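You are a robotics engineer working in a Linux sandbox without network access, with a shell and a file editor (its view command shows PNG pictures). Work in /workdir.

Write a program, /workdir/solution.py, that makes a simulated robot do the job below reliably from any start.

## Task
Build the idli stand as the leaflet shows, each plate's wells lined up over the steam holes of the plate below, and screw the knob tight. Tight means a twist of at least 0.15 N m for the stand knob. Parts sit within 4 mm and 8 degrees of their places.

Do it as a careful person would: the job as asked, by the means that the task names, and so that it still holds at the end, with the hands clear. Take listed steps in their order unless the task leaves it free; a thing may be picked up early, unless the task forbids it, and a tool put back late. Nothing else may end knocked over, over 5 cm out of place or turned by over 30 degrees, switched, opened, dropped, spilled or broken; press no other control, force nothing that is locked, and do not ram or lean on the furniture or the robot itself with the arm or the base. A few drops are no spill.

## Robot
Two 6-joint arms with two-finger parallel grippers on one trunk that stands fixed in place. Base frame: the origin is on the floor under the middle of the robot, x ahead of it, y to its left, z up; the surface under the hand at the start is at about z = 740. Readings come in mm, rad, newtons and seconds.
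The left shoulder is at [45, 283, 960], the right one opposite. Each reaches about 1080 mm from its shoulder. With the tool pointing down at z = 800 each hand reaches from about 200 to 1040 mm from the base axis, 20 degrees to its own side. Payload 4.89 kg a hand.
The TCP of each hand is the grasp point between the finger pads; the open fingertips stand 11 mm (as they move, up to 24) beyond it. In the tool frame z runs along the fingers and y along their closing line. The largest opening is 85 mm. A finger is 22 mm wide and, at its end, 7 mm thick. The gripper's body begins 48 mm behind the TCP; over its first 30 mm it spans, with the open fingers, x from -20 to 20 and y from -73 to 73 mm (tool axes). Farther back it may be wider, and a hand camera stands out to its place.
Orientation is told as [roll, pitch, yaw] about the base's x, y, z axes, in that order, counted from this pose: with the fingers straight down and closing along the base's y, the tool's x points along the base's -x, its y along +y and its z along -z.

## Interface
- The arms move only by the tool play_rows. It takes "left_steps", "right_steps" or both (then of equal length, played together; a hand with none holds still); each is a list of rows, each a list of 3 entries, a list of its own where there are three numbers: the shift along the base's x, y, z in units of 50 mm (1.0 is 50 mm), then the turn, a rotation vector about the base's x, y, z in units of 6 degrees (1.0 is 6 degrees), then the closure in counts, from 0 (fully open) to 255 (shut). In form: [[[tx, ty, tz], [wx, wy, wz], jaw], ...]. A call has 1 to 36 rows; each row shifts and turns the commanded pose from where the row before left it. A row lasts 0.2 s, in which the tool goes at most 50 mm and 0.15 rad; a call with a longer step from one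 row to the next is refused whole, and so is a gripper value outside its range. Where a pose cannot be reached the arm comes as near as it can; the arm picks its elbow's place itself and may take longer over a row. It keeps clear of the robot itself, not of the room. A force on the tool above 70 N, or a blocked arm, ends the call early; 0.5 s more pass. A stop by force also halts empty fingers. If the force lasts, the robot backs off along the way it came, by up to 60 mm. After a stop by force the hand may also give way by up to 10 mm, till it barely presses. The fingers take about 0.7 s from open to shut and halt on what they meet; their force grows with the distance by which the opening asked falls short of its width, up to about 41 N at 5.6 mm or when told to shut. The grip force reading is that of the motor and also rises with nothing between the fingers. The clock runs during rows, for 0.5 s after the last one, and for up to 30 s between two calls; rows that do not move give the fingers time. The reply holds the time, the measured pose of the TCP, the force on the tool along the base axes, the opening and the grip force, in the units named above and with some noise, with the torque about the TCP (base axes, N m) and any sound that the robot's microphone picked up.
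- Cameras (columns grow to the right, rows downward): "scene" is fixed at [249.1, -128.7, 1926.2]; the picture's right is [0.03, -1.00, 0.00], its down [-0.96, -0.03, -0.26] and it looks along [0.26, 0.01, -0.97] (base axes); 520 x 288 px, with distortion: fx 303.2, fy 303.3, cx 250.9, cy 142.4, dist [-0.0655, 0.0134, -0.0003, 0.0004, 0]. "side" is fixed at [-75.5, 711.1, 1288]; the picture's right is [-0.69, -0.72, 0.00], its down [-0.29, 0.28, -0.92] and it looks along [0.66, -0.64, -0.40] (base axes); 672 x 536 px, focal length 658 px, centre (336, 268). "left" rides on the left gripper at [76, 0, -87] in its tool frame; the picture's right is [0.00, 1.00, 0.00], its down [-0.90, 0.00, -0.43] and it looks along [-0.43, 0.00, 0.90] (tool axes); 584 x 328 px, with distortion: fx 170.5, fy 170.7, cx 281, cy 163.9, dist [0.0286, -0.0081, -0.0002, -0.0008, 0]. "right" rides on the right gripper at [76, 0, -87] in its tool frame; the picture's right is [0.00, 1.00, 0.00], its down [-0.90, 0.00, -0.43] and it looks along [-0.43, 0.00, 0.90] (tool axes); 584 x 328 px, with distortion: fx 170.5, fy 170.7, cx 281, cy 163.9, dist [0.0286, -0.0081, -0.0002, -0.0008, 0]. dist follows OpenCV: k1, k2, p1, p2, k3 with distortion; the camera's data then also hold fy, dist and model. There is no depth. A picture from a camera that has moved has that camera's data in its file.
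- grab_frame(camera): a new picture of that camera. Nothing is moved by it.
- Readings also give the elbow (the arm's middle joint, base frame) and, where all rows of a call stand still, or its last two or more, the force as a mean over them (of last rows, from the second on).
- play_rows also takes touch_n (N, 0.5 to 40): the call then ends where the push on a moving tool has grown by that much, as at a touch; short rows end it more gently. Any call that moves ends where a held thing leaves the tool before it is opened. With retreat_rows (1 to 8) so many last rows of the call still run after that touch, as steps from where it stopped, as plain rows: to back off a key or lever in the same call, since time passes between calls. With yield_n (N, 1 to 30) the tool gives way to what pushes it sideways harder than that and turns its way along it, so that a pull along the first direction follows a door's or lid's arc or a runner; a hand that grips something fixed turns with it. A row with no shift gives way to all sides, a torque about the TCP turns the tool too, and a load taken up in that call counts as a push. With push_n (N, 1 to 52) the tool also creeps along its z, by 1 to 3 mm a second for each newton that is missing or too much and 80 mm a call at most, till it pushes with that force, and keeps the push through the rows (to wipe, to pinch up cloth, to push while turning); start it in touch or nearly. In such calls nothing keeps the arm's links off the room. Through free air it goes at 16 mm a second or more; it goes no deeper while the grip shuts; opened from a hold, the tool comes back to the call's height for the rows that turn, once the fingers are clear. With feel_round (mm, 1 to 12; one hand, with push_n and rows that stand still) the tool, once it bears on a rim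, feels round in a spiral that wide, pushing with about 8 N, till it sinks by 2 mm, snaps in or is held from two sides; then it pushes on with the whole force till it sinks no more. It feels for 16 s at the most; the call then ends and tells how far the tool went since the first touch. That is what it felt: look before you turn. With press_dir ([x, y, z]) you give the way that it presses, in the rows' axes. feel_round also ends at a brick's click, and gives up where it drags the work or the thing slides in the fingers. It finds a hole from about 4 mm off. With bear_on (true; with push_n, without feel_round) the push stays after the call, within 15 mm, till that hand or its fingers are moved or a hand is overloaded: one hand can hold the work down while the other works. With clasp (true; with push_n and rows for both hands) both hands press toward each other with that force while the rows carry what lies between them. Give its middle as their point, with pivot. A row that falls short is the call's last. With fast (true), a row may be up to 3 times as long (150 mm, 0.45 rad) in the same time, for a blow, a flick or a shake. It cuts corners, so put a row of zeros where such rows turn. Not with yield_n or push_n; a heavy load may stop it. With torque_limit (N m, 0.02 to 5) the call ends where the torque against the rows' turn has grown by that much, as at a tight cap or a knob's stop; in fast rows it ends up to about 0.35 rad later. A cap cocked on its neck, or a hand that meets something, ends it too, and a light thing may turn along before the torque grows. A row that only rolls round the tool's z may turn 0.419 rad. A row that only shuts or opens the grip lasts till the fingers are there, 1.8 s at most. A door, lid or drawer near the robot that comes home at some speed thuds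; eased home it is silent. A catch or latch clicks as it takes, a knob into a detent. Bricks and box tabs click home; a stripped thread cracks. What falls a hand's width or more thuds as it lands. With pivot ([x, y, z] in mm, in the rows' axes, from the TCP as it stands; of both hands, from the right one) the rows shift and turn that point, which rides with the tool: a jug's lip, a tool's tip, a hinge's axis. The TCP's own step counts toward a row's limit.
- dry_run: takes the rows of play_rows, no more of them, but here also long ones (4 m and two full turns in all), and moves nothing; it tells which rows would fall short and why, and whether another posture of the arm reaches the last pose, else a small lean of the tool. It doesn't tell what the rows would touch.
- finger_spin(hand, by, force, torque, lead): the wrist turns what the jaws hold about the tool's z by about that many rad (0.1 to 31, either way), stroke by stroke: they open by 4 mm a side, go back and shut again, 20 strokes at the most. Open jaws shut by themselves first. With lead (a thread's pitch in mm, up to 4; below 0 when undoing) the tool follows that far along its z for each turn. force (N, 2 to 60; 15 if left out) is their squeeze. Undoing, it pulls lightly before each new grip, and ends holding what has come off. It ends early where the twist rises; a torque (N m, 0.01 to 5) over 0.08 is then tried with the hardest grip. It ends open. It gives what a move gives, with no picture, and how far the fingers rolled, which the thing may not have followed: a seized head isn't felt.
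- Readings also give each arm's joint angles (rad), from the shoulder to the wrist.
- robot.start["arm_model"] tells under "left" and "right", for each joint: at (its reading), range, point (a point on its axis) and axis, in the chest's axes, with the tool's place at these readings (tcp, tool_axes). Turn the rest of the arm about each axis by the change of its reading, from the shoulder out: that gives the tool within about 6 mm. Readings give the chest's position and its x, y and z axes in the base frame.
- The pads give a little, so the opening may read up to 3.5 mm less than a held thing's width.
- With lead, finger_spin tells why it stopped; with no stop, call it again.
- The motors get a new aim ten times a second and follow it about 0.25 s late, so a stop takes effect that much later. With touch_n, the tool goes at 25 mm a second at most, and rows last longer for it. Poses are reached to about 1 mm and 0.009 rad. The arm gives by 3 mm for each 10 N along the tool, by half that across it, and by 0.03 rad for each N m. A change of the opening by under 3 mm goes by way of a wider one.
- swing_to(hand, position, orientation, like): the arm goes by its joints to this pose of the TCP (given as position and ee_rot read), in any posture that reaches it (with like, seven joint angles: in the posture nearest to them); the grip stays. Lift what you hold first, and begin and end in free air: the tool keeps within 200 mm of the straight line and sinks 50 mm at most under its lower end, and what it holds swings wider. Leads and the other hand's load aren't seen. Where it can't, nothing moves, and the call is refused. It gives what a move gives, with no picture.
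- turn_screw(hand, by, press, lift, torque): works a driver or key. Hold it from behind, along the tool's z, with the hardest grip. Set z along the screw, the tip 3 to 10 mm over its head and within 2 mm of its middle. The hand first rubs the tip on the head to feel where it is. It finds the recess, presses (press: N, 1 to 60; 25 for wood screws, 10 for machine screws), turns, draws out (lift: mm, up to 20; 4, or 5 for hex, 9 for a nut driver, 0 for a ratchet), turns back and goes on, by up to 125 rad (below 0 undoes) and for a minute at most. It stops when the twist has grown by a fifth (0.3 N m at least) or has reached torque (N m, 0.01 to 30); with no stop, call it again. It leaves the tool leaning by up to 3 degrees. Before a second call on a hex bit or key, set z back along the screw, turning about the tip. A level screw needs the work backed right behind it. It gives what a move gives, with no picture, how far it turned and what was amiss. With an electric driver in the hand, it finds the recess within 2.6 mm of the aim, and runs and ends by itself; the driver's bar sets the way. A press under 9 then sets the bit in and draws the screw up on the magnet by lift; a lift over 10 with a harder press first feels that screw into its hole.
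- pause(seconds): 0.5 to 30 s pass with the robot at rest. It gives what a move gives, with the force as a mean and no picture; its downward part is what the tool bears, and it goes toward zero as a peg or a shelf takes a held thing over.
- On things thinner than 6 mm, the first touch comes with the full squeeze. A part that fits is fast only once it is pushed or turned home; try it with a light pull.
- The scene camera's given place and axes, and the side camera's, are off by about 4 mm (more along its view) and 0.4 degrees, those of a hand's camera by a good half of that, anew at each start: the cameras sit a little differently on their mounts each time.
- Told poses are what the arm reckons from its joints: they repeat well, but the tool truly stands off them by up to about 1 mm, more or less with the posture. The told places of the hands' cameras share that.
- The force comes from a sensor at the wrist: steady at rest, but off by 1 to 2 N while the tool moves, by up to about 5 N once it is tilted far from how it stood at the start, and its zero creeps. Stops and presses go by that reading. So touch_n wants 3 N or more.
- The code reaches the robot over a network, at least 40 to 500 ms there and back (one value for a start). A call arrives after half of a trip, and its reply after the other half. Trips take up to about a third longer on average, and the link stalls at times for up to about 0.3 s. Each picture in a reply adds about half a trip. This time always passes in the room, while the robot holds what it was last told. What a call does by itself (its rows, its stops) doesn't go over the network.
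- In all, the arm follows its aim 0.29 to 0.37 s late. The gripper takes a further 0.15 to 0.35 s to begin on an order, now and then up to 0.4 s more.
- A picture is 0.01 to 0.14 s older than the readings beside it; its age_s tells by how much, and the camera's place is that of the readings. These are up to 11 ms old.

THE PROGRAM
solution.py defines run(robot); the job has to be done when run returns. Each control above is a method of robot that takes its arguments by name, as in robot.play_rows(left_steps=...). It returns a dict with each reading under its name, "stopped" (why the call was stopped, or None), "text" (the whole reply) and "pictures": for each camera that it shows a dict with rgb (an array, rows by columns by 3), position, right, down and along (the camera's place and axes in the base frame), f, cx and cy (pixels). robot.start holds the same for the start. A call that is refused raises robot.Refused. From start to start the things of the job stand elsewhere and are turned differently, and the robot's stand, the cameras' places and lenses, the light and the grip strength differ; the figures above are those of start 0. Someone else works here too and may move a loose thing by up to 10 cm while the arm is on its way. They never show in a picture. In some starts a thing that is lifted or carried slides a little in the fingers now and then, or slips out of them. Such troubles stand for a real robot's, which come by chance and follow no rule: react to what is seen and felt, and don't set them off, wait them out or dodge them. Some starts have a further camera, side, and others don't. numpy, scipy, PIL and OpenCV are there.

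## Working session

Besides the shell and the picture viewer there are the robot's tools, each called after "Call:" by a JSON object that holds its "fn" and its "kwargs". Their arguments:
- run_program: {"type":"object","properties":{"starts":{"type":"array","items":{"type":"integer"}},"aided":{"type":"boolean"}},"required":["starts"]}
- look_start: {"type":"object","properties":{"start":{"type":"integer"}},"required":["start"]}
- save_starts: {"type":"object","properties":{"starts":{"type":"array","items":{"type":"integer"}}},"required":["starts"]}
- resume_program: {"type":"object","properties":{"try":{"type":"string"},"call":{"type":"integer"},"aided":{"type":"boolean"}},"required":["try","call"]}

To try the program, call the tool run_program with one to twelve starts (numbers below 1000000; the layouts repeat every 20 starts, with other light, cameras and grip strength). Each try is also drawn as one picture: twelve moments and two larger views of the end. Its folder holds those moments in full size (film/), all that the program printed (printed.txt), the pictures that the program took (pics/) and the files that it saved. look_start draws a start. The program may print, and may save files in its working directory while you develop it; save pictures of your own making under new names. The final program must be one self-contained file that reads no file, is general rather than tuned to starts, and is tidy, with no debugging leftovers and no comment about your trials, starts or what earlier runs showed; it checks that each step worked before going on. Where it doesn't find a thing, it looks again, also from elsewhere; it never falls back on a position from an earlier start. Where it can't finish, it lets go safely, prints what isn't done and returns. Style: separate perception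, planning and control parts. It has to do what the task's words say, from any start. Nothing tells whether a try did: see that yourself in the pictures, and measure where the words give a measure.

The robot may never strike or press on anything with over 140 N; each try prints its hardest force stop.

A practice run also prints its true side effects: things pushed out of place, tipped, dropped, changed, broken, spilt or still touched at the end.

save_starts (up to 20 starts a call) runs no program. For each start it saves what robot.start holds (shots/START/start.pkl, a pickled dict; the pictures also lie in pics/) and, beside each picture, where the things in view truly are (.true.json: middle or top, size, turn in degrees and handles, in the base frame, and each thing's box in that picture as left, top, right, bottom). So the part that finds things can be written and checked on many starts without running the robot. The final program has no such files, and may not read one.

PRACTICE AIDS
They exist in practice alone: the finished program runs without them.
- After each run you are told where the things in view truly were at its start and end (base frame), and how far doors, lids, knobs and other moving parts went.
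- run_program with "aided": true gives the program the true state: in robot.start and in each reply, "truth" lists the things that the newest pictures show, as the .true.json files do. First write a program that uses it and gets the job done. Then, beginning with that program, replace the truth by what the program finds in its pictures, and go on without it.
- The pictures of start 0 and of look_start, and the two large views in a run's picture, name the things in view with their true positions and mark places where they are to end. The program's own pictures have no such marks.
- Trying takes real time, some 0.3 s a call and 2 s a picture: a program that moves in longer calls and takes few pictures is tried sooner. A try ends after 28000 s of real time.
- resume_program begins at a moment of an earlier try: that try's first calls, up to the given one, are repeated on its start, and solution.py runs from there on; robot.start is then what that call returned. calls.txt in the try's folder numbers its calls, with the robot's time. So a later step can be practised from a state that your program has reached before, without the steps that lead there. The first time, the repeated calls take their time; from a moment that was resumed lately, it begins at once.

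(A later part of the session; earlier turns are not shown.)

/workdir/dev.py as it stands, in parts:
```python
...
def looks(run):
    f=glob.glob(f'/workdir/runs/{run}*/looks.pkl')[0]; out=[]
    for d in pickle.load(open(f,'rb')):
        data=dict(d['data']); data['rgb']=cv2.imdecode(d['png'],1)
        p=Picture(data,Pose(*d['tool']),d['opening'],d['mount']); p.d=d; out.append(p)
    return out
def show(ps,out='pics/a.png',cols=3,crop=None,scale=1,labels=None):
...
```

Call:
{"fn": "run_program", "kwargs": {"starts": [21,23,24,25,26,27,28,29,30,31,32,33], "aided": true}}

```text
start 21: the program ran to its end; ended at 486 s after 329 calls; force stops 0; side effects: none; picture: runs/013_start21/film.png
truly, at the start (base frame, mm): idli stand foot middle [610.0, 304.0, 811.0], turned -152.0 degrees; spacer middle [780.0, -378.0, 750.0], turned -97.0 degrees; four-well plate middle [871.0, 115.0, 754.0], turned -63.0 degrees; spacer middle [651.0, -446.0, 750.0], turned -132.0 degrees; four-well plate middle [678.0, -204.0, 754.0], turned -88.0 degrees; spacer middle [601.0, -341.0, 750.0], turned -134.0 degrees; four-well plate middle [964.0, 431.0, 754.0], turned -104.0 degrees; stand knob middle [836.0, -147.0, 753.0], turned -70.0 degrees
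truly, at the end (base frame, mm): idli stand foot middle [610.0, 304.0, 811.0], turned -152.0 degrees; spacer middle [780.0, -378.0, 750.0], turned -97.0 degrees; four-well plate middle [871.0, 192.0, 754.0], turned -61.0 degrees; spacer middle [651.0, -446.0, 750.0], turned -132.0 degrees; four-well plate middle [678.0, -204.0, 754.0], turned -88.0 degrees; spacer middle [609.0, 303.0, 758.0], turned -85.0 degrees; four-well plate middle [964.0, 431.0, 754.0], turned -104.0 degrees; stand knob middle [836.0, -147.0, 753.0], turned -70.0 degrees
spacer fitted, part 1 of 7
setback: the plate is no longer under the hand
setback: the plate is no longer under the hand
setback: the plate is no longer under the hand
setback: the plate is no longer under the hand
setback: the plate is no longer under the hand
setback: the plate is no longer under the hand
setback: the plate is no longer under the hand
setback: the plate is no longer under the hand
setback: the plate is no longer under the hand
setback: the plate is no longer under the hand
setback: the plate is no longer under the hand
setback: the plate is no longer under the hand
setback: the plate is no longer under the hand
setback: the plate is no longer under the hand
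setback: the plate is no longer under the hand
setback: the plate is no longer under the hand
setback: the plate is no longer under the hand
setback: the plate is no longer under the hand
setback: the plate is no longer under the hand
setback: the plate is no longer under the hand
setback: the plate is no longer under the hand
setback: the plate is no longer under the hand
setback: the plate is no longer under the hand
setback: the plate is no longer under the hand
setback: the plate is no longer under the hand
setback: the plate is no longer under the hand
not done: too many setbacks
real s 599 clock 485.5

start 23: the program ran to its end; ended at 534 s after 274 calls; force stops 0; side effects: none; picture: runs/013_start23/film.png
truly, at the start (base frame, mm): idli stand foot middle [467.0, -17.0, 811.0], turned 173.0 degrees; spacer middle [678.0, -492.0, 750.0], turned 9.0 degrees; four-well plate middle [803.0, 110.0, 754.0], turned -5.0 degrees; spacer middle [467.0, -209.0, 750.0], turned 132.0 degrees; four-well plate middle [634.0, -283.0, 754.0], turned -37.0 degrees; spacer middle [794.0, -495.0, 750.0], turned 37.0 degrees; four-well plate middle [684.0, 388.0, 754.0], turned 172.0 degrees; stand knob middle [823.0, -362.0, 753.0], turned 122.0 degrees; leaflet middle [964.0, -421.0, 873.0], turned -90.0 degrees
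truly, at the end (base frame, mm): idli stand foot middle [468.0, -15.0, 811.0], turned 173.0 degrees; spacer middle [468.0, -15.0, 798.0], turned 48.0 degrees; four-well plate middle [468.0, -15.0, 814.0], turned -53.0 degrees; spacer middle [468.0, -15.0, 758.0], turned 145.0 degrees; four-well plate middle [468.0, -15.0, 774.0], turned -8.0 degrees; spacer middle [468.0, -15.0, 838.0], turned 67.0 degrees; four-well plate middle [468.0, -16.0, 854.0], turned 171.0 degrees; stand knob middle [468.0, -15.0, 881.0], turned 114.0 degrees
spacer fitted, part 1 of 7
plate fitted, part 2 of 7
setback: the spacer is no longer under the hand
spacer fitted, part 3 of 7
plate fitted, part 4 of 7
spacer fitted, part 5 of 7
plate fitted, part 6 of 7
knob fitted, part 7 of 7
twist on the knob: 0.20 N m
twist on the knob: 0.39 N m
the stand is built and its knob is tight
real s 1047 clock 533.8

start 24: the program ran to its end; ended at 462 s after 343 calls; force stops 0; side effects: idli spacer is still touched; picture: runs/013_start24/film.png
truly, at the start (base frame, mm): idli stand foot middle [713.0, -79.0, 811.0], turned -104.0 degrees; spacer middle [842.0, -441.0, 750.0], turned -80.0 degrees; four-well plate middle [709.0, 168.0, 754.0], turned -95.0 degrees; spacer middle [514.0, -405.0, 750.0], turned 126.0 degrees; four-well plate middle [685.0, -322.0, 754.0], turned -105.0 degrees; spacer middle [864.0, -366.0, 750.0], turned 31.0 degrees; four-well plate middle [817.0, 427.0, 754.0], turned 21.0 degrees; stand knob middle [753.0, -486.0, 753.0], turned 173.0 degrees; leaflet middle [999.0, -341.0, 873.0], turned -92.0 degrees
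truly, at the end (base frame, mm): idli stand foot middle [714.0, -80.0, 811.0], turned -104.0 degrees; spacer middle [805.0, -354.0, 749.0], turned -5.0 degrees; four-well plate middle [709.0, 168.0, 754.0], turned -95.0 degrees; spacer middle [514.0, -405.0, 750.0], turned 126.0 degrees; four-well plate middle [714.0, -80.0, 774.0], turned -103.0 degrees; spacer middle [714.0, -81.0, 758.0], turned 53.0 degrees; four-well plate middle [817.0, 427.0, 754.0], turned 21.0 degrees; stand knob middle [753.0, -486.0, 753.0], turned 173.0 degrees; leaflet middle [999.0, -341.0, 873.0], turned -92.0 degrees
spacer fitted, part 1 of 7
plate fitted, part 2 of 7
setback: the right arm was stopped: stopped in row 7 (right hand): the held thing left the tool; the commanded pose is now the measured one
setback: the fingers closed to 25.1 mm, which is no spacer
setback: the fingers closed to 25.5 mm, which is no spacer
setback: the fingers closed to 25.1 mm, which is no spacer
setback: the spacer is no longer under the hand
setback: the fingers closed to 24.7 mm, which is no spacer
setback: the fingers closed to 24.7 mm, which is no spacer
setback: the fingers closed to 24.7 mm, which is no spacer
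setback: the fingers closed to 24.3 mm, which is no spacer
setback: the spacer is no longer under the hand
setback: the fingers closed to 20.1 mm, which is no spacer
setback: a spacer is not where it was
setback: the fingers closed to 20.1 mm, which is no spacer
setback: the fingers closed to 20.1 mm, which is no spacer
setback: the fingers closed to 20.1 mm, which is no spacer
setback: the fingers closed to 20.1 mm, which is no spacer
setback: the fingers closed to 20.1 mm, which is no spacer
setback: the spacer is no longer under the hand
setback: a spacer is not where it was
setback: the fingers closed to 20.1 mm, which is no spacer
setback: the fingers closed to 20.1 mm, which is no spacer
setback: the fingers closed to 20.1 mm, which is no spacer
setback: the fingers closed to 20.1 mm, which is no spacer
setback: the fingers closed to 20.1 mm, which is no spacer
setback: the spacer is no longer under the hand
setback: the fingers closed to 20.1 mm, which is no spacer
not done: too many setbacks
real s 647 clock 461.9

start 25: the program ran to its end; ended at 336 s after 215 calls; force stops 0; side effects: none; picture: runs/013_start25/film.png
truly, at the start (base frame, mm): idli stand foot middle [926.0, 159.0, 811.0], turned -174.0 degrees; spacer middle [849.0, -464.0, 750.0], turned 112.0 degrees; four-well plate middle [572.0, 84.0, 754.0], turned -116.0 degrees; spacer middle [722.0, -301.0, 750.0], turned 131.0 degrees; four-well plate middle [680.0, -488.0, 754.0], turned 49.0 degrees; spacer middle [494.0, -274.0, 750.0], turned -19.0 degrees; four-well plate middle [859.0, 393.0, 754.0], turned 91.0 degrees; stand knob middle [800.0, -26.0, 753.0], turned 154.0 degrees; leaflet middle [1003.0, -354.0, 873.0], turned -94.0 degrees
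truly, at the end (base frame, mm): idli stand foot middle [895.0, 143.0, 811.0], turned -174.0 degrees; spacer middle [895.0, 143.0, 838.0], turned -179.0 degrees; four-well plate middle [895.0, 143.0, 814.0], turned -128.0 degrees; spacer middle [895.0, 143.0, 758.0], turned 162.0 degrees; four-well plate middle [895.0, 144.0, 854.0], turned 97.0 degrees; spacer middle [895.0, 143.0, 798.0], turned 21.0 degrees; four-well plate middle [895.0, 143.0, 774.0], turned 96.0 degrees; stand knob middle [895.0, 143.0, 887.0], turned 167.0 degrees
moving the foot to where both arms can work at it
spacer fitted, part 1 of 7
plate fitted, part 2 of 7
spacer fitted, part 3 of 7
plate fitted, part 4 of 7
spacer fitted, part 5 of 7
plate fitted, part 6 of 7
knob fitted, part 7 of 7
setback: no free way for the left arm
setback: no free way for the left arm
setback: no free way for the left arm
setback: no free way for the left arm
setback: no free way for the left arm
setback: no free way for the left arm
setback: no free way for the left arm
setback: no free way for the left arm
setback: no free way for the left arm
setback: no free way for the left arm
setback: no free way for the left arm
setback: no free way for the left arm
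setback: no free way for the left arm
setback: no free way for the left arm
setback: no free way for the left arm
setback: no free way for the left arm
setback: no free way for the left arm
setback: no free way for the left arm
setback: no free way for the left arm
setback: no free way for the left arm
setback: no free way for the left arm
setback: no free way for the left arm
setback: no free way for the left arm
setback: no free way for the left arm
setback: no free way for the left arm
setback: no free way for the left arm
not done: too many setbacks
real s 498 clock 336.4

start 26: the program ran to its end; ended at 791 s after 446 calls; force stops 0; side effects: none; picture: runs/013_start26/film.png
truly, at the start (base frame, mm): idli stand foot middle [725.0, -171.0, 811.0], turned -88.0 degrees; spacer middle [815.0, -642.0, 750.0], turned 82.0 degrees; four-well plate middle [638.0, 59.0, 754.0], turned -68.0 degrees; spacer middle [498.0, -490.0, 750.0], turned -171.0 degrees; four-well plate middle [771.0, -397.0, 754.0], turned -167.0 degrees; spacer middle [591.0, -526.0, 750.0], turned -28.0 degrees; four-well plate middle [982.0, 75.0, 754.0], turned -145.0 degrees; stand knob middle [844.0, -202.0, 753.0], turned -79.0 degrees
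truly, at the end (base frame, mm): idli stand foot middle [727.0, -171.0, 811.0], turned -88.0 degrees; spacer middle [728.0, -171.0, 838.0], turned 118.0 degrees; four-well plate middle [728.0, -172.0, 814.0], turned -133.0 degrees; spacer middle [728.0, -172.0, 798.0], turned -95.0 degrees; four-well plate middle [728.0, -172.0, 774.0], turned -178.0 degrees; spacer middle [728.0, -171.0, 758.0], turned 39.0 degrees; four-well plate middle [728.0, -172.0, 854.0], turned -179.0 degrees; stand knob middle [682.0, -553.0, 753.0], turned -170.0 degrees; leaflet middle [1041.0, -407.0, 873.0], turned -94.0 degrees
moving a knob to where it can be fetched
spacer fitted, part 1 of 7
plate fitted, part 2 of 7
spacer fitted, part 3 of 7
plate fitted, part 4 of 7
spacer fitted, part 5 of 7
plate fitted, part 6 of 7
setback: a knob is not where it was
setback: a knob is not where it was
setback: the right arm was stopped: stopped in row 1 (right hand): the held thing left the tool; the commanded pose is now the measured one
setback: the knob is no longer under the hand
setback: the knob is no longer under the hand
setback: the knob is no longer under the hand
setback: the knob is no longer under the hand
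setback: the knob is no longer under the hand
setback: the knob is no longer under the hand
setback: the knob is no longer under the hand
setback: the knob is no longer under the hand
setback: the knob is no longer under the hand
setback: the knob is no longer under the hand
setback: the knob is no longer under the hand
setback: the knob is no longer under the hand
setback: the knob is no longer under the hand
setback: the knob is no longer under the hand
setback: the knob is no longer under the hand
setback: the knob is no longer under the hand
setback: the knob is no longer under the hand
setback: the knob is no longer under the hand
setback: the knob is no longer under the hand
setback: the knob is no longer under the hand
setback: the knob is no longer under the hand
setback: the knob is no longer under the hand
setback: the knob is no longer under the hand
not done: too many setbacks
real s 1048 clock 790.4

start 27: the program ran to its end; ended at 517 s after 284 calls; force stops 0; side effects: none; picture: runs/013_start27/film.png
truly, at the start (base frame, mm): idli stand foot middle [576.0, -145.0, 811.0], turned -158.0 degrees; spacer middle [774.0, -388.0, 750.0], turned 100.0 degrees; four-well plate middle [632.0, 92.0, 754.0], turned -106.0 degrees; spacer middle [389.0, -209.0, 750.0], turned -72.0 degrees; four-well plate middle [638.0, -398.0, 754.0], turned 173.0 degrees; spacer middle [505.0, -512.0, 750.0], turned 164.0 degrees; four-well plate middle [847.0, 338.0, 754.0], turned 168.0 degrees; stand knob middle [797.0, -315.0, 753.0], turned -151.0 degrees
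truly, at the end (base frame, mm): idli stand foot middle [580.0, -147.0, 811.0], turned -161.0 degrees; spacer middle [580.0, -146.0, 798.0], turned 103.0 degrees; four-well plate middle [580.0, -146.0, 774.0], turned -154.0 degrees; spacer middle [580.0, -146.0, 758.0], turned -62.0 degrees; four-well plate middle [580.0, -147.0, 814.0], turned 160.0 degrees; spacer middle [581.0, -147.0, 838.0], turned -101.0 degrees; four-well plate middle [581.0, -147.0, 854.0], turned 114.0 degrees; stand knob middle [580.0, -147.0, 881.0], turned 160.0 degrees
spacer fitted, part 1 of 7
plate fitted, part 2 of 7
spacer fitted, part 3 of 7
plate fitted, part 4 of 7
spacer fitted, part 5 of 7
setback: the left arm was stopped: stopped in row 9 (left hand): the held thing left the tool; the commanded pose is now the measured one
plate fitted, part 6 of 7
knob fitted, part 7 of 7
twist on the knob: 0.25 N m
the stand is built and its knob is tight
real s 1023 clock 516.5

start 28: the program ran to its end; ended at 465 s after 267 calls; force stops 0; side effects: none; picture: runs/013_start28/film.png
truly, at the start (base frame, mm): idli stand foot middle [649.0, -62.0, 811.0], turned -82.0 degrees; spacer middle [472.0, -368.0, 750.0], turned -93.0 degrees; four-well plate middle [704.0, 158.0, 754.0], turned 99.0 degrees; spacer middle [345.0, -301.0, 750.0], turned 60.0 degrees; four-well plate middle [648.0, -305.0, 754.0], turned -102.0 degrees; spacer middle [814.0, -391.0, 750.0], turned -21.0 degrees; four-well plate middle [808.0, 409.0, 754.0], turned -115.0 degrees; stand knob middle [814.0, -162.0, 753.0], turned -81.0 degrees
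truly, at the end (base frame, mm): idli stand foot middle [647.0, -61.0, 811.0], turned -83.0 degrees; spacer middle [647.0, -61.0, 758.0], turned -3.0 degrees; four-well plate middle [647.0, -61.0, 774.0], turned 97.0 degrees; spacer middle [648.0, -61.0, 838.0], turned 81.0 degrees; four-well plate middle [647.0, -61.0, 814.0], turned -39.0 degrees; spacer middle [647.0, -61.0, 798.0], turned -11.0 degrees; four-well plate middle [647.0, -61.0, 854.0], turned -175.0 degrees; stand knob middle [647.0, -61.0, 881.0], turned -132.0 degrees
spacer fitted, part 1 of 7
plate fitted, part 2 of 7
spacer fitted, part 3 of 7
plate fitted, part 4 of 7
setback: the spacer is no longer under the hand
spacer fitted, part 5 of 7
plate fitted, part 6 of 7
knob fitted, part 7 of 7
twist on the knob: 0.36 N m
the stand is built and its knob is tight
real s 878 clock 464.6

start 29: the program ran to its end; ended at 561 s after 305 calls; force stops 0; side effects: none; picture: runs/013_start29/film.png
truly, at the start (base frame, mm): idli stand foot middle [460.0, -39.0, 811.0], turned -61.0 degrees; spacer middle [465.0, -326.0, 750.0], turned 174.0 degrees; four-well plate middle [566.0, 256.0, 754.0], turned 123.0 degrees; spacer middle [482.0, -412.0, 750.0], turned 0.0 degrees; four-well plate middle [663.0, -294.0, 754.0], turned -49.0 degrees; spacer middle [471.0, -279.0, 750.0], turned 2.0 degrees; four-well plate middle [881.0, 85.0, 754.0], turned -116.0 degrees; stand knob middle [792.0, -505.0, 753.0], turned -108.0 degrees; leaflet middle [944.0, -330.0, 873.0], turned -86.0 degrees
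truly, at the end (base frame, mm): idli stand foot middle [467.0, -33.0, 811.0], turned -65.0 degrees; spacer middle [468.0, -33.0, 798.0], turned -176.0 degrees; four-well plate middle [468.0, -33.0, 774.0], turned 114.0 degrees; spacer middle [468.0, -34.0, 838.0], turned 114.0 degrees; four-well plate middle [468.0, -33.0, 814.0], turned -22.0 degrees; spacer middle [468.0, -33.0, 758.0], turned 36.0 degrees; four-well plate middle [468.0, -34.0, 854.0], turned -157.0 degrees; stand knob middle [467.0, -33.0, 881.0], turned -15.0 degrees
spacer fitted, part 1 of 7
setback: the plate in the hand cannot be made out
plate fitted, part 2 of 7
spacer fitted, part 3 of 7
plate fitted, part 4 of 7
setback: the spacer is no longer under the hand
spacer fitted, part 5 of 7
plate fitted, part 6 of 7
setback: the right arm was stopped: stopped in row 15 (right hand): the held thing left the tool; the commanded pose is now the measured one
knob fitted, part 7 of 7
twist on the knob: 0.22 N m
the stand is built and its knob is tight
real s 1170 clock 561.1

start 30: the program ran to its end; ended at 493 s after 262 calls; force stops 0; side effects: none; picture: runs/013_start30/film.png
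truly, at the start (base frame, mm): idli stand foot middle [578.0, 42.0, 811.0], turned -99.0 degrees; spacer middle [676.0, -399.0, 750.0], turned 125.0 degrees; four-well plate middle [565.0, 255.0, 754.0], turned -80.0 degrees; spacer middle [541.0, -405.0, 750.0], turned -70.0 degrees; four-well plate middle [567.0, -192.0, 754.0], turned -77.0 degrees; spacer middle [409.0, -63.0, 750.0], turned 0.0 degrees; four-well plate middle [724.0, 507.0, 754.0], turned -142.0 degrees; stand knob middle [746.0, 64.0, 753.0], turned -158.0 degrees; leaflet middle [850.0, -220.0, 873.0], turned -89.0 degrees
truly, at the end (base frame, mm): idli stand foot middle [585.0, 46.0, 811.0], turned -95.0 degrees; spacer middle [585.0, 47.0, 838.0], turned 170.0 degrees; four-well plate middle [586.0, 47.0, 774.0], turned -96.0 degrees; spacer middle [585.0, 47.0, 798.0], turned 7.0 degrees; four-well plate middle [585.0, 47.0, 814.0], turned -52.0 degrees; four-well plate middle [586.0, 47.0, 854.0], turned 173.0 degrees; stand knob middle [585.0, 46.0, 881.0], turned -117.0 degrees
spacer fitted, part 1 of 7
plate fitted, part 2 of 7
spacer fitted, part 3 of 7
plate fitted, part 4 of 7
spacer fitted, part 5 of 7
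plate fitted, part 6 of 7
knob fitted, part 7 of 7
twist on the knob: 0.11 N m
twist on the knob: 0.40 N m
the stand is built and its knob is tight
real s 969 clock 493.0

start 31: the program ran to its end; ended at 569 s after 409 calls; force stops 0; side effects: none; picture: runs/013_start31/film.png
truly, at the start (base frame, mm): idli stand foot middle [498.0, -68.0, 811.0], turned -85.0 degrees; spacer middle [491.0, -460.0, 750.0], turned 156.0 degrees; four-well plate middle [427.0, 157.0, 754.0], turned 95.0 degrees; spacer middle [282.0, -443.0, 750.0], turned -179.0 degrees; four-well plate middle [466.0, -330.0, 754.0], turned 8.0 degrees; spacer middle [630.0, -437.0, 750.0], turned 81.0 degrees; four-well plate middle [759.0, -3.0, 754.0], turned -13.0 degrees; stand knob middle [699.0, -508.0, 753.0], turned -8.0 degrees; leaflet middle [830.0, -363.0, 873.0], turned -90.0 degrees
truly, at the end (base frame, mm): idli stand foot middle [498.0, -67.0, 811.0], turned -85.0 degrees; spacer middle [498.0, -67.0, 798.0], turned -110.0 degrees; four-well plate middle [498.0, -67.0, 774.0], turned 96.0 degrees; spacer middle [498.0, -66.0, 838.0], turned -6.0 degrees; four-well plate middle [498.0, -67.0, 814.0], turned 51.0 degrees; spacer middle [498.0, -66.0, 758.0], turned 60.0 degrees; four-well plate middle [498.0, -67.0, 854.0], turned 6.0 degrees; stand knob middle [654.0, -573.0, 753.0], turned 4.0 degrees; leaflet middle [830.0, -363.0, 873.0], turned -90.0 degrees
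spacer fitted, part 1 of 7
plate fitted, part 2 of 7
spacer fitted, part 3 of 7
setback: the left arm was stopped: stopped in row 7 (left hand): the held thing left the tool; the commanded pose is now the measured one
plate fitted, part 4 of 7
spacer fitted, part 5 of 7
setback: the left arm was stopped: stopped in row 7 (left hand): the held thing left the tool; the commanded pose is now the measured one
plate fitted, part 6 of 7
setback: the right arm was stopped: stopped in row 7 (right hand): the held thing left the tool; the commanded pose is now the measured one
setback: the knob is no longer under the hand
setback: the knob is no longer under the hand
setback: the knob is no longer under the hand
setback: the knob is no longer under the hand
setback: the knob is no longer under the hand
setback: the knob is no longer under the hand
setback: the knob is no longer under the hand
setback: the knob is no longer under the hand
setback: the knob is no longer under the hand
setback: the knob is no longer under the hand
setback: the knob is no longer under the hand
setback: the knob is no longer under the hand
setback: the knob is no longer under the hand
setback: the knob is no longer under the hand
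setback: the knob is no longer under the hand
setback: the fingers closed to 17.6 mm, which is no knob
setback: the knob is no longer under the hand
setback: the knob is no longer under the hand
setback: the knob is no longer under the hand
setback: the knob is no longer under the hand
setback: the knob is no longer under the hand
setback: the knob is no longer under the hand
setback: the knob is no longer under the hand
not done: too many setbacks
real s 798 clock 568.7

start 32: the program ran to its end; ended at 503 s after 275 calls; force stops 0; side effects: none; picture: runs/013_start32/film.png
truly, at the start (base frame, mm): idli stand foot middle [548.0, 13.0, 811.0], turned -75.0 degrees; spacer middle [338.0, -117.0, 750.0], turned 97.0 degrees; four-well plate middle [808.0, 69.0, 754.0], turned 148.0 degrees; spacer middle [724.0, -523.0, 750.0], turned -104.0 degrees; four-well plate middle [558.0, -234.0, 754.0], turned 176.0 degrees; spacer middle [693.0, -107.0, 750.0], turned 63.0 degrees; four-well plate middle [632.0, 459.0, 754.0], turned 133.0 degrees; stand knob middle [367.0, -328.0, 753.0], turned 34.0 degrees; leaflet middle [883.0, -377.0, 873.0], turned -88.0 degrees
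truly, at the end (base frame, mm): idli stand foot middle [548.0, 10.0, 811.0], turned -76.0 degrees; spacer middle [548.0, 10.0, 798.0], turned 115.0 degrees; four-well plate middle [548.0, 10.0, 814.0], turned 147.0 degrees; spacer middle [548.0, 10.0, 838.0], turned -57.0 degrees; four-well plate middle [548.0, 10.0, 774.0], turned -167.0 degrees; spacer middle [549.0, 10.0, 758.0], turned 97.0 degrees; four-well plate middle [549.0, 10.0, 854.0], turned 99.0 degrees; stand knob middle [548.0, 10.0, 881.0], turned 16.0 degrees
spacer fitted, part 1 of 7
plate fitted, part 2 of 7
setback: the left arm was stopped: stopped in row 7 (left hand): the held thing left the tool; the commanded pose is now the measured one
spacer fitted, part 3 of 7
plate fitted, part 4 of 7
spacer fitted, part 5 of 7
plate fitted, part 6 of 7
knob fitted, part 7 of 7
twist on the knob: 0.27 N m
the stand is built and its knob is tight
real s 1005 clock 502.7

start 33: the program ran to its end; ended at 581 s after 290 calls; force stops 0; side effects: none; picture: runs/013_start33/film.png
truly, at the start (base frame, mm): idli stand foot middle [576.0, -55.0, 811.0], turned -180.0 degrees; spacer middle [592.0, -563.0, 750.0], turned -26.0 degrees; four-well plate middle [677.0, 161.0, 754.0], turned -101.0 degrees; spacer middle [756.0, -281.0, 750.0], turned 5.0 degrees; four-well plate middle [561.0, -327.0, 754.0], turned -96.0 degrees; spacer middle [705.0, -229.0, 750.0], turned 160.0 degrees; four-well plate middle [871.0, 397.0, 754.0], turned 78.0 degrees; stand knob middle [699.0, -486.0, 753.0], turned -49.0 degrees; leaflet middle [887.0, -452.0, 873.0], turned -90.0 degrees
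truly, at the end (base frame, mm): idli stand foot middle [579.0, -54.0, 811.0], turned -178.0 degrees; spacer middle [580.0, -54.0, 838.0], turned 44.0 degrees; four-well plate middle [580.0, -54.0, 774.0], turned -88.0 degrees; spacer middle [580.0, -54.0, 798.0], turned 26.0 degrees; four-well plate middle [580.0, -54.0, 814.0], turned -44.0 degrees; spacer middle [580.0, -54.0, 758.0], turned -163.0 degrees; four-well plate middle [580.0, -54.0, 854.0], turned 0.0 degrees; stand knob middle [579.0, -54.0, 881.0], turned -45.0 degrees
spacer fitted, part 1 of 7
plate fitted, part 2 of 7
spacer fitted, part 3 of 7
plate fitted, part 4 of 7
setback: the spacer came to rest -4.8 mm over its seat
setback: the spacer came to rest -4.2 mm over its seat
spacer fitted, part 5 of 7
plate fitted, part 6 of 7
knob fitted, part 7 of 7
twist on the knob: 0.37 N m
the stand is built and its knob is tight
real s 1138 clock 580.5
```

```bash
cd /workdir && for s in 24 26 27 29 31 32; do echo "== $s"; grep -n -B3 -A1 "held thing left" runs/013_start$s/log.txt | grep -v '!!' | cut -c1-250 | sed 's/the commanded pose.*one//' | head -24; done
```

```text
== 24
82- 90  141.4    . r 1  [833.5, -440.7, 772.3] F [0.3, -0.5, 0.9] Mz 0.03 o 17.1 q6 0.0  
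83- 91  141.4    pic 28
84- 91  141.4     = hold [ 7.3  0.  33.2] at [ 843.2 -442.8  739.8] y-0.0 t0.0  TRUE [842.0, -443.0, 750.0] y-81.0 t0 
85: 92  143.5   . r 7  [833.9, -440.6, 921.9] F [0.1, -0.2, 0.5] Mz 0.02 o 0.0 q6 0.0 stopped in row 7 (right hand): the held thing left the tool;  
87- 92  143.5  recover r
== 26
254-269  520.9    . r 1  [889.7, -259.3, 772.8] F [0.9, -1.8, -0.1] Mz 0.05 o 28.8 q6 -1.148  
255-270  520.9    pic 91
256-270  520.9     = hold [10.9  0.  32.2] at [ 892.8 -253.4  739.5] y0.0 t0.0  TRUE [893.0, -253.0, 754.0] y-96.0 t0 
257:272  525.5   . r 8  [889.7, -259.7, 938.5] F [0.6, -1.9, -0.8] Mz 0.04 o 0.0 q6 -1.145 stopped in row 1 (right hand): the held thing left the tool;  
259-272  525.5  recover r
== 27
166-157  255.7    . l 1  [839.8, 336.2, 786.8] F [-0.6, 0.0, 2.0] Mz -0.06 o 19.9 q6 -0.002  
167-158  255.7    pic 46
168-158  255.7     = hold [17.4 -0.2 44.3] at [846.8 336.5 739.8] y-11.8 t0.1  TRUE [847.0, 337.0, 754.0] y168.0 t0 
169:160  260.4   . l 13  [734.4, 117.5, 940.9] F [-0.5, 0.5, 0.3] Mz -0.1 o 0.0 q6 -0.159 stopped in row 9 (left hand): the held thing left the tool;  {'heard': 'thud'}
171-160  260.4  recover l
== 29
220-200  319.8    . r 1  [784.0, -501.4, 770.7] F [2.0, -1.2, 1.0] Mz 0.08 o 30.8 q6 -0.016  
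221-201  319.8    pic 58
222-201  319.8     = hold [ 8.2  0.  30.3] at [ 791.6 -503.7  740.3] y0.0 t0.0  TRUE [792.0, -504.0, 754.0] y-108.0 t0 
223:203  325.5   . r 16  [504.8, -109.2, 937.5] F [0.3, -0.5, 0.3] Mz 0.07 o 0.0 q6 0.199 stopped in row 15 (right hand): the held thing left the tool;  {'heard': 'thud, thud'}
225-203  325.5  recover r
== 31
111-113  185.4    . l 1  [464.3, -325.6, 785.7] F [-1.3, 0.6, 0.0] Mz 0.1 o 19.2 q6 -0.262  
112-114  185.4    pic 34
113-114  185.4     = hold [18.5  0.3 42.7] at [ 466.4 -330.4  739.5] y7.7 t0.4  TRUE [466.0, -330.0, 754.0] y8.0 t0 
114:115  188.0   . l 7  [464.2, -325.2, 940.9] F [-1.1, 1.1, -0.7] Mz 0.06 o 0.0 q6 -0.262 stopped in row 7 (left hand): the held thing left the tool;  
116-115  188.0  recover l
--
189-183  298.0    . l 1  [755.5, -0.4, 784.8] F [-0.9, -0.7, -0.1] Mz 0.13 o 20.0 q6 -0.272  
190-184  298.0    pic 55
191-184  298.0     = hold [18.9 -0.2 41.4] at [758.9  -3.4 739.5] y-13.3 t0.2  TRUE [758.0, -3.0, 754.0] y-13.0 t0 
192:185  300.2   . l 7  [755.6, -0.4, 928.5] F [-0.6, -0.6, -0.1] Mz 0.12 o 0.0 q6 -0.272 stopped in row 7 (left hand): the held thing left the tool;  
194-185  300.2  recover l
--
239-230  366.6    . r 1  [689.8, -505.7, 772.3] F [1.3, 0.4, 0.2] Mz -0.04 o 30.7 q6 -0.284  
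240-231  366.6    pic 70
241-231  366.6     = hold [ 9.1  0.  32.1] at [ 698.  -506.3  740. ] y0.0 t0.0  TRUE [699.0, -507.0, 754.0] y-8.0 t1 
242:232  369.1   . r 7  [689.2, -505.2, 938.9] F [1.0, 0.3, 0.3] Mz -0.03 o 0.0 q6 -0.284 stopped in row 7 (right hand): the held thing left the tool;  
244-232  369.1  recover r
== 32
81- 90  153.6    . l 1  [333.6, -111.3, 771.2] F [-1.6, -0.9, 0.2] Mz 0.16 o 17.3 q6 0.005  
82- 91  153.6    pic 28
83- 91  153.6     = hold [ 9.1  0.  31.2] at [ 338.5 -117.3  739.6] y-0.0 t0.0  TRUE [338.0, -117.0, 750.0] y96.0 t0 
84: 92  155.8   . l 7  [333.9, -111.6, 917.1] F [-0.7, -0.5, 0.4] Mz 0.08 o 0.0 q6 0.007 stopped in row 7 (left hand): the held thing left the tool;  
86- 92  155.8  recover l
```

```bash
cd /workdir && cat > t9.py <<'E'
from dev import *
ps=[]
for s,idx,name in ((24,(35,36),'spacer'),(26,(-2,-1),'knob'),(31,(77,78),'knob')):
    L=looks(f'013_start{s}')
    for i in idx:
        p=L[i]; print(s,i,p.d['tag'],[ (t['centre'],t['size'],t['yaw'],t['tilt']) for t in p.d['truth'] if name in t['name']])
        ps.append(p)
print(L[78].d['truth'][-1])
show(ps,cols=2,crop=(140,0,440,200),scale=2.4)
E
python3 t9.py
```

```text
24 35 fit_next/locate [([856.0, -417.0, 749.0], [18.0, 17.0, 20.0], -47.0, 90), ([514.0, -405.0, 750.0], [18.0, 17.0, 20.0], 126.0, 0), ([714.0, -81.0, 758.0], [18.0, 17.0, 20.0], 53.0, 0)]
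24 36 fit_next/pick [([856.0, -417.0, 749.0], [18.0, 17.0, 20.0], -47.0, 90), ([514.0, -405.0, 750.0], [18.0, 17.0, 20.0], 126.0, 0), ([714.0, -81.0, 758.0], [18.0, 17.0, 20.0], 53.0, 0)]
26 -2 fit_next/locate [([682.0, -553.0, 753.0], [31.0, 31.0, 27.0], -170.0, 180)]
26 -1 fit_next/pick [([682.0, -553.0, 753.0], [31.0, 31.0, 27.0], -170.0, 180)]
31 77 fit_next/locate [([650.0, -572.0, 753.0], [31.0, 31.0, 27.0], 4.0, 180)]
31 78 fit_next/pick [([650.0, -572.0, 753.0], [31.0, 31.0, 27.0], 4.0, 180)]
{'name': 'leaflet', 'centre': [830.0, -363.0, 873.0], 'size': [420.0, 193.0, 265.0], 'yaw': -90.0, 'tilt': 0, 'foot_top_z': [740.0, 1005.0]}
```

View /workdir/pics/a.png

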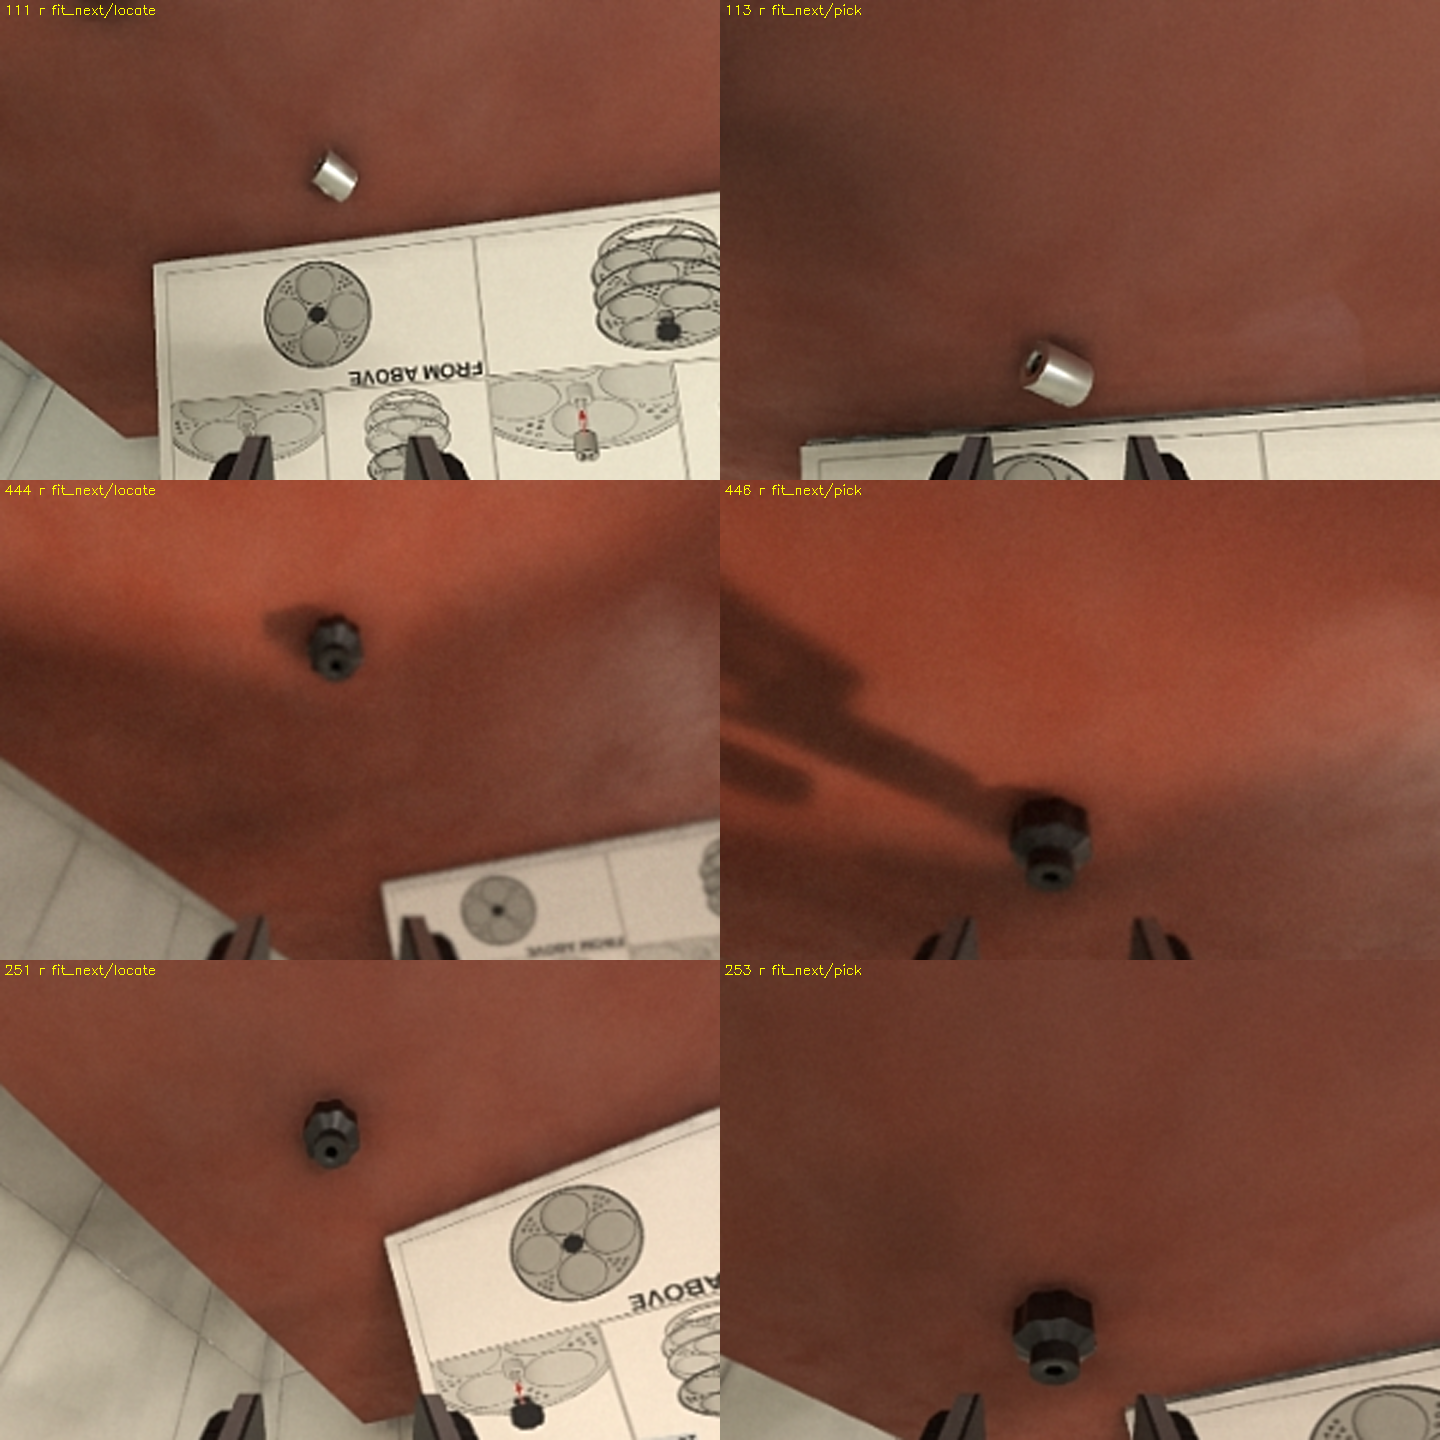

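```bash
cd /workdir && sed -n '/fit_next l/,+26p' runs/013_start21/log.txt | sed -n '1,50p' | cut -c1-170 | tail -28; echo; tail -12 runs/013_start25/log.txt | cut -c1-170; grep -n "survey\|= (array" runs/013_start25/log.txt | cut -c1-330 | head -3; echo; grep -n -B14 -A3 "came to rest" runs/013_start33/log.txt | cut -c1-190 | head -24
```

```text
 99  176.3    pic 33
 99  176.3    !! the plate is no longer under the hand
 99  176.3   !! the plate is no longer under the hand
 99  176.3  recover l
 99  176.3   let_go l
101  180.0  fit_next l
104  183.5   pic 34
104  183.5   find_stand l ..
104  183.5     = foot[611.  301.8 739.7]y27.6  TRUE [610.0, 304.0, 811.0] y-152.0 t0
104  183.5   locate l plate[874.2 190.5 739.7]y28.9 0.15
106  186.6    pic 35
106  186.6     = plate[873.8 190.8 739.7]y28.9  TRUE [871.0, 192.0, 754.0] y-61.0 t0
107  186.6   pick l plate[873.8 190.8 739.7]y28.9 0.15
109  189.6    pic 36
109  189.6    !! the plate is no longer under the hand
109  189.6   !! the plate is no longer under the hand
109  189.6  recover l
109  189.6   let_go l
110  191.0    . l 1  [866.9, 190.5, 815.8] F [-2.0, 0.7, -1.6] Mz 0.01 o 41.7 q6 0.272  
111  193.1  fit_next l
114  196.6   pic 37
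114  196.6   find_stand l ..
114  196.6     = foot[610.6 302.1 739.7]y27.4  TRUE [610.0, 304.0, 811.0] y-152.0 t0
114  196.6   locate l plate[873.8 190.8 739.7]y28.9 0.15
116  199.8    pic 38
116  199.8     = plate[873.9 190.3 739.7]y28.9  TRUE [871.0, 192.0, 754.0] y-61.0 t0
117  199.8   pick l plate[873.9 190.3 739.7]y28.9 0.15
119  202.8    pic 39

212  333.4  recover l
213  334.4   . l 1  [875.3, 146.6, 939.9] F [-0.2, -0.1, 1.0] Mz 0.04 o 42.0 q6 0.0  
213  334.4  tighten l
213  334.4   !! no free way for the left arm
213  334.4  recover l
214  335.4   . l 1  [875.3, 146.6, 939.9] F [-0.1, -0.2, 1.0] Mz 0.04 o 42.0 q6 0.0  
214  335.4  tighten l
214  335.4   !! no free way for the left arm
214  335.4  recover l
215  336.4   . l 1  [875.3, 146.6, 939.9] F [-0.2, -0.1, 1.0] Mz 0.04 o 42.0 q6 0.0  
215  336.4  tighten l
215  336.4   !! no free way for the left arm
1:  0    0.0  survey r
8: 13   14.8    = (array([ 274., -720.]), array([1130.,  596.])) (array([ 906., -360.,  740.]), np.float64(-3.0000000000000004)) foot[924.7 160.  740. ]y0.0 plate[569.1  84.4 740. ]y0.0 plate[ 677.5 -487.9  740. ]y0.0 plate[854.3 386.6 740. ]y0.0 spacer[ 492.5 -275.   740. ]y0.0 spacer[ 720.1 -299.9  740. ]y0.0 spacer[ 847.3 -46

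132-129  218.9    pic 38
133-130  221.2    . r 6 {'touch_n': 4} [585.1, -554.9, 771.7] F [1.3, 0.5, 1.6] Mz -0.08 o 41.2 q6 0.305  
134-131  222.8    . r 1  [585.2, -554.9, 771.6] F [1.4, 0.6, 1.8] Mz -0.09 o 18.0 q6 0.305  
135-132  222.8    pic 39
136-132  222.8     = hold [ 7.7  0.  32. ] at [ 591.9 -561.6  740.1] y0.0 t0.0  TRUE [592.0, -562.0, 750.0] y-26.0 t0 
137-134  228.9   check_before_threading r
138-135  228.9    pic 40
139-135  228.9    find_stand r ..
140-135  228.9      = foot[576.8 -53.  740.1]y0.3  TRUE [576.0, -54.0, 811.0] y-180.0 t0
141-135  228.9     = hold [ 7.7  0.  32. ] at [576.4 -51.8 908.2] y67.2 t0.3  TRUE [577.0, -52.0, 918.0] y42.0 t0 
142-135  228.9   thread r 4 0.40
143-138  233.8    . r 9 {'touch_n': 3} [568.3, -56.6, 912.5] F [0.7, -0.4, 1.3] Mz 0.0 o 18.0 q6 -0.005 stopped in row 6 (right hand): the force on the tool changed by as much as was asked; 
144-139  235.4    . r 6 {'touch_n': 6} [568.1, -57.1, 911.3] F [1.1, -0.3, 1.5] Mz 0.01 o 18.0 q6 -0.005 stopped in row 5 (right hand): the force on the tool changed by as much as was asked;
145-140  256.5    . r 3 {'push_n': 8, 'feel_round': 4, 'press_dir': [0, 0, -1]} [571.6, -60.7, 854.8] F [4.6, 3.4, 8.0] Mz 0.01 o 18.0 q6 -0.037  {'the right tool went since the first touch'
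146:140  256.5    !! the spacer came to rest -4.8 mm over its seat
147:140  256.5   !! the spacer came to rest -4.8 mm over its seat
148-140  256.5  recover r
149-140  256.5   set_down r [ 591.8 -561.7  740.1] -0.77
150-144  266.3    . r 8 {'touch_n': 3.5} [584.9, -556.7, 767.3] F [1.4, 0.3, 1.7] Mz -0.08 o 18.0 q6 0.298 stopped in row 8 (right hand): the force on the tool changed by as much as was aske
--
158-151  274.1    pic 42
159-152  276.4    . r 6 {'touch_n': 4} [585.5, -556.0, 772.0] F [1.2, 0.0, 1.7] Mz -0.06 o 42.0 q6 0.3  
160-153  278.0    . r 1  [585.4, -556.0, 772.0] F [1.2, -0.2, 1.9] Mz -0.05 o 18.0 q6 0.3  
161-154  278.0    pic 43
```

```bash
cd /workdir && cat > lg.py <<'E'
import sys,re,glob
# threading summary per run
for run in sys.argv[1:]:
    f=glob.glob(f'/workdir/runs/{run}*/log.txt')[0]; on=False; out=''
    for l in open(f):
        if re.search(r' thread ',l): on=True; out+='\n  '+' '.join(l.split()[2:5])+':'; continue
        if on and ' . ' in l:
            m=re.search(r"\{'(\w+)': (\d+).*?\} \[(.*?)\] F \[(.*?)\]",l)
            if m: out+=f" {'F' if 'feel' in l else 't'}{m[2]}{'*' if 'stopped' in l else ''}@{m[3].split(',')[2].strip()}"
        elif on and ('let_go' in l or '!!' in l): on=False; out+=(' !!' if '!!' in l else '')
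        if 'find_stand' not in l and '= foot' in l: out+=' '+re.search(r'foot\[.*?\]y\S+',l)[0].replace('foot','').replace('  ',' ')+'/'+(re.search(r'TRUE \[(.*?), 81.*? y(\S+)',l) or [0,'','']) [2]
    print(run,out)
E
python3 lg.py 013_start29 013_start27 013_start30 013_start33 | cut -c1-200
```

```text
013_start29  [460. -38.4 740.3]y29.2/-61.0
  thread l 0: t3@899.3 t4*@895.4 t6*@779.5 [461. -38.2 740.3]y29.3/-61.0
  thread l 1: t3*@918.0 t6@911.8 t4*@806.1 [461.9 -38.1 740.3]y29.2/-61.0 [462.1 -38.1 740.3]y29.3/-61.0
  thread l 2: t3@900.1 t4*@820.2 [462.4 -37.5 740.3]y29.2/-61.0 [460.9 -36.6 740.3]y29.2/-61.0
  thread r 3: t3*@916.7 t6@910.1 t4*@844.8 [462.1 -36.1 740.3]y28.3/-61.0 [462.1 -35.9 740.3]y28.3/-61.0
  thread r 4: t3*@913.6 t6*@912.4 F8@859.8 [462.4 -33.8 740.3]y29.3/-60.0 [464. -34.8 740.3]y29.3/-60.0
  thread l 5: t3@910.2 t4*@888.6 [463.9 -35.1 740.3]y29.7/-60.0 [464. -35.1 740.3]y29.7/-60.0
  thread l 6: t3*@915.6 t6*@915.0 F8@908.4 [466.1 -35.1 740.3]y27.3/-62.0 [465.3 -34.2 740.3]y27.2/-62.0
013_start27  [ 575.8 -146.2 740.1]y22.1/-158.0
  thread l 0: t3@900.6 t4*@780.1 [ 575.7 -146.3 740.1]y22.0/-158.0 [ 577.6 -145.2 740.1]y22.0/-158.0
  thread r 1: t3@906.9 t4*@812.3 t6*@812.2 t8*@812.2 [ 577.3 -144.5 740.1]y30.0/-158.0 [ 577.4 -144.5 740.1]y30.0/-158.0
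  thread r 2: t3@900.3 t4*@819.8 [ 577.5 -144.5 740.1]y30.1/-158.0
  thread r 3: t3@906.8 t4*@845.7 [ 578.5 -144.9 740.1]y30.5/-158.0 [ 578.2 -145.2 740.1]y30.5/-158.0
  thread r 4: t3*@912.0 t6@905.7 t4*@897.0 t6*@860.4 [ 578.4 -145.3 740.1]y30.5/-158.0 [ 576.6 -145.9 740.1]y30.5/-158.0 [ 576.4 -145.9 740.1]y30.5/-158.0
  thread l 5: t3*@919.1 t6@912.1 t4*@886.9 [ 576.7 -146.  740.1]y30.7/-158.0 [ 578.3 -145.2 740.1]y30.8/-158.0
  thread r 6: t3*@907.5 [ 579.4 -145.8 740.1]y30.6/-158.0 [ 579.2 -145.8 740.1]y30.7/-158.0
013_start30  [579.  42.7 739.9]y-9.1/-99.0
  thread l 0: t3@898.0 t4*@778.1 [579.  42.9 739.9]y-9.1/-99.0
  thread l 1: t3*@917.9 t6@910.6 t4*@806.3 [580.1 44.3 739.9]y-9.1/-99.0 [579.4 44.9 739.9]y-8.7/-99.0
  thread r 2: t3*@913.3 t6*@912.7 F8@832.4 t4*@819.8 [580.6 46.5 739.9]y-8.7/-99.0
  thread r 3: t3*@918.3 t6@911.7 t4*@846.0 [581.6 47. 739.9]y-9.0/-99.0 [581.6 47. 739.9]y-9.1/-99.0
  thread r 4: t3*@912.2 t6*@911.6 F8*@859.8 [581.5 46.9 739.9]y-9.0/-99.0 [582.1 45.9 739.9]y-9.3/-99.0
  thread l 5: t3*@917.2 t6@909.8 t4*@901.7 t6*@885.3 [582.6 46.6 739.9]y-9.3/-99.0 [583.  46.4 739.9]y-9.4/-99.0
  thread l 6: t3*@914.0 t6*@913.3 F8*@906.9 [583.8 46.5 739.9]y-9.2/-99.0 [584.2 46.5 739.9]y-9.5/-99.0
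013_start33  [575.8 -53.8 740.1]y0.1/-180.0
  thread r 0: t3@899.7 t4*@779.4 [575.7 -53.7 740.1]y0.1/-180.0 [576.8 -55.4 740.1]y-0.2/-180.0
  thread l 1: t3@905.4 t4*@805.0 [576.8 -54.7 740.1]y0.8/-180.0 [576. -53.3 740.1]y0.9/-180.0
  thread r 2: t3*@911.9 t6@904.8 t4*@897.0 t6*@820.3 [576.2 -52.8 740.1]y0.9/-180.0
  thread r 3: t3*@918.0 t6@911.1 t4*@846.1 [576.8 -53. 740.1]y0.3/-180.0 [576.8 -53. 740.1]y0.3/-180.0
  thread r 4: t3*@912.5 t6*@911.3 F8@854.8 !! [580.2 -55.3 740.1]y0.4/-180.0
  thread r 4: t3*@912.7 t6*@911.9 F8@855.8 !! [577.5 -56.3 740.1]y2.0/-178.0
  thread r 4: t3*@911.6 t6@905.3 t4*@860.2 [577.7 -55.7 740.1]y2.1/-178.0 [578.4 -57.5 740.1]y2.0/-178.0
  thread l 5: t3*@917.2 t6@912.4 t4*@885.9 [578.9 -57. 740.1]y1.8/-178.0 [578.5 -55.9 740.1]y1.8/-178.0
  thread r 6: t3*@914.1 t6*@907.6 [579.1 -55.2 740.1]y2.2/-178.0 [579.1 -55.2 740.1]y2.1/-178.0
```

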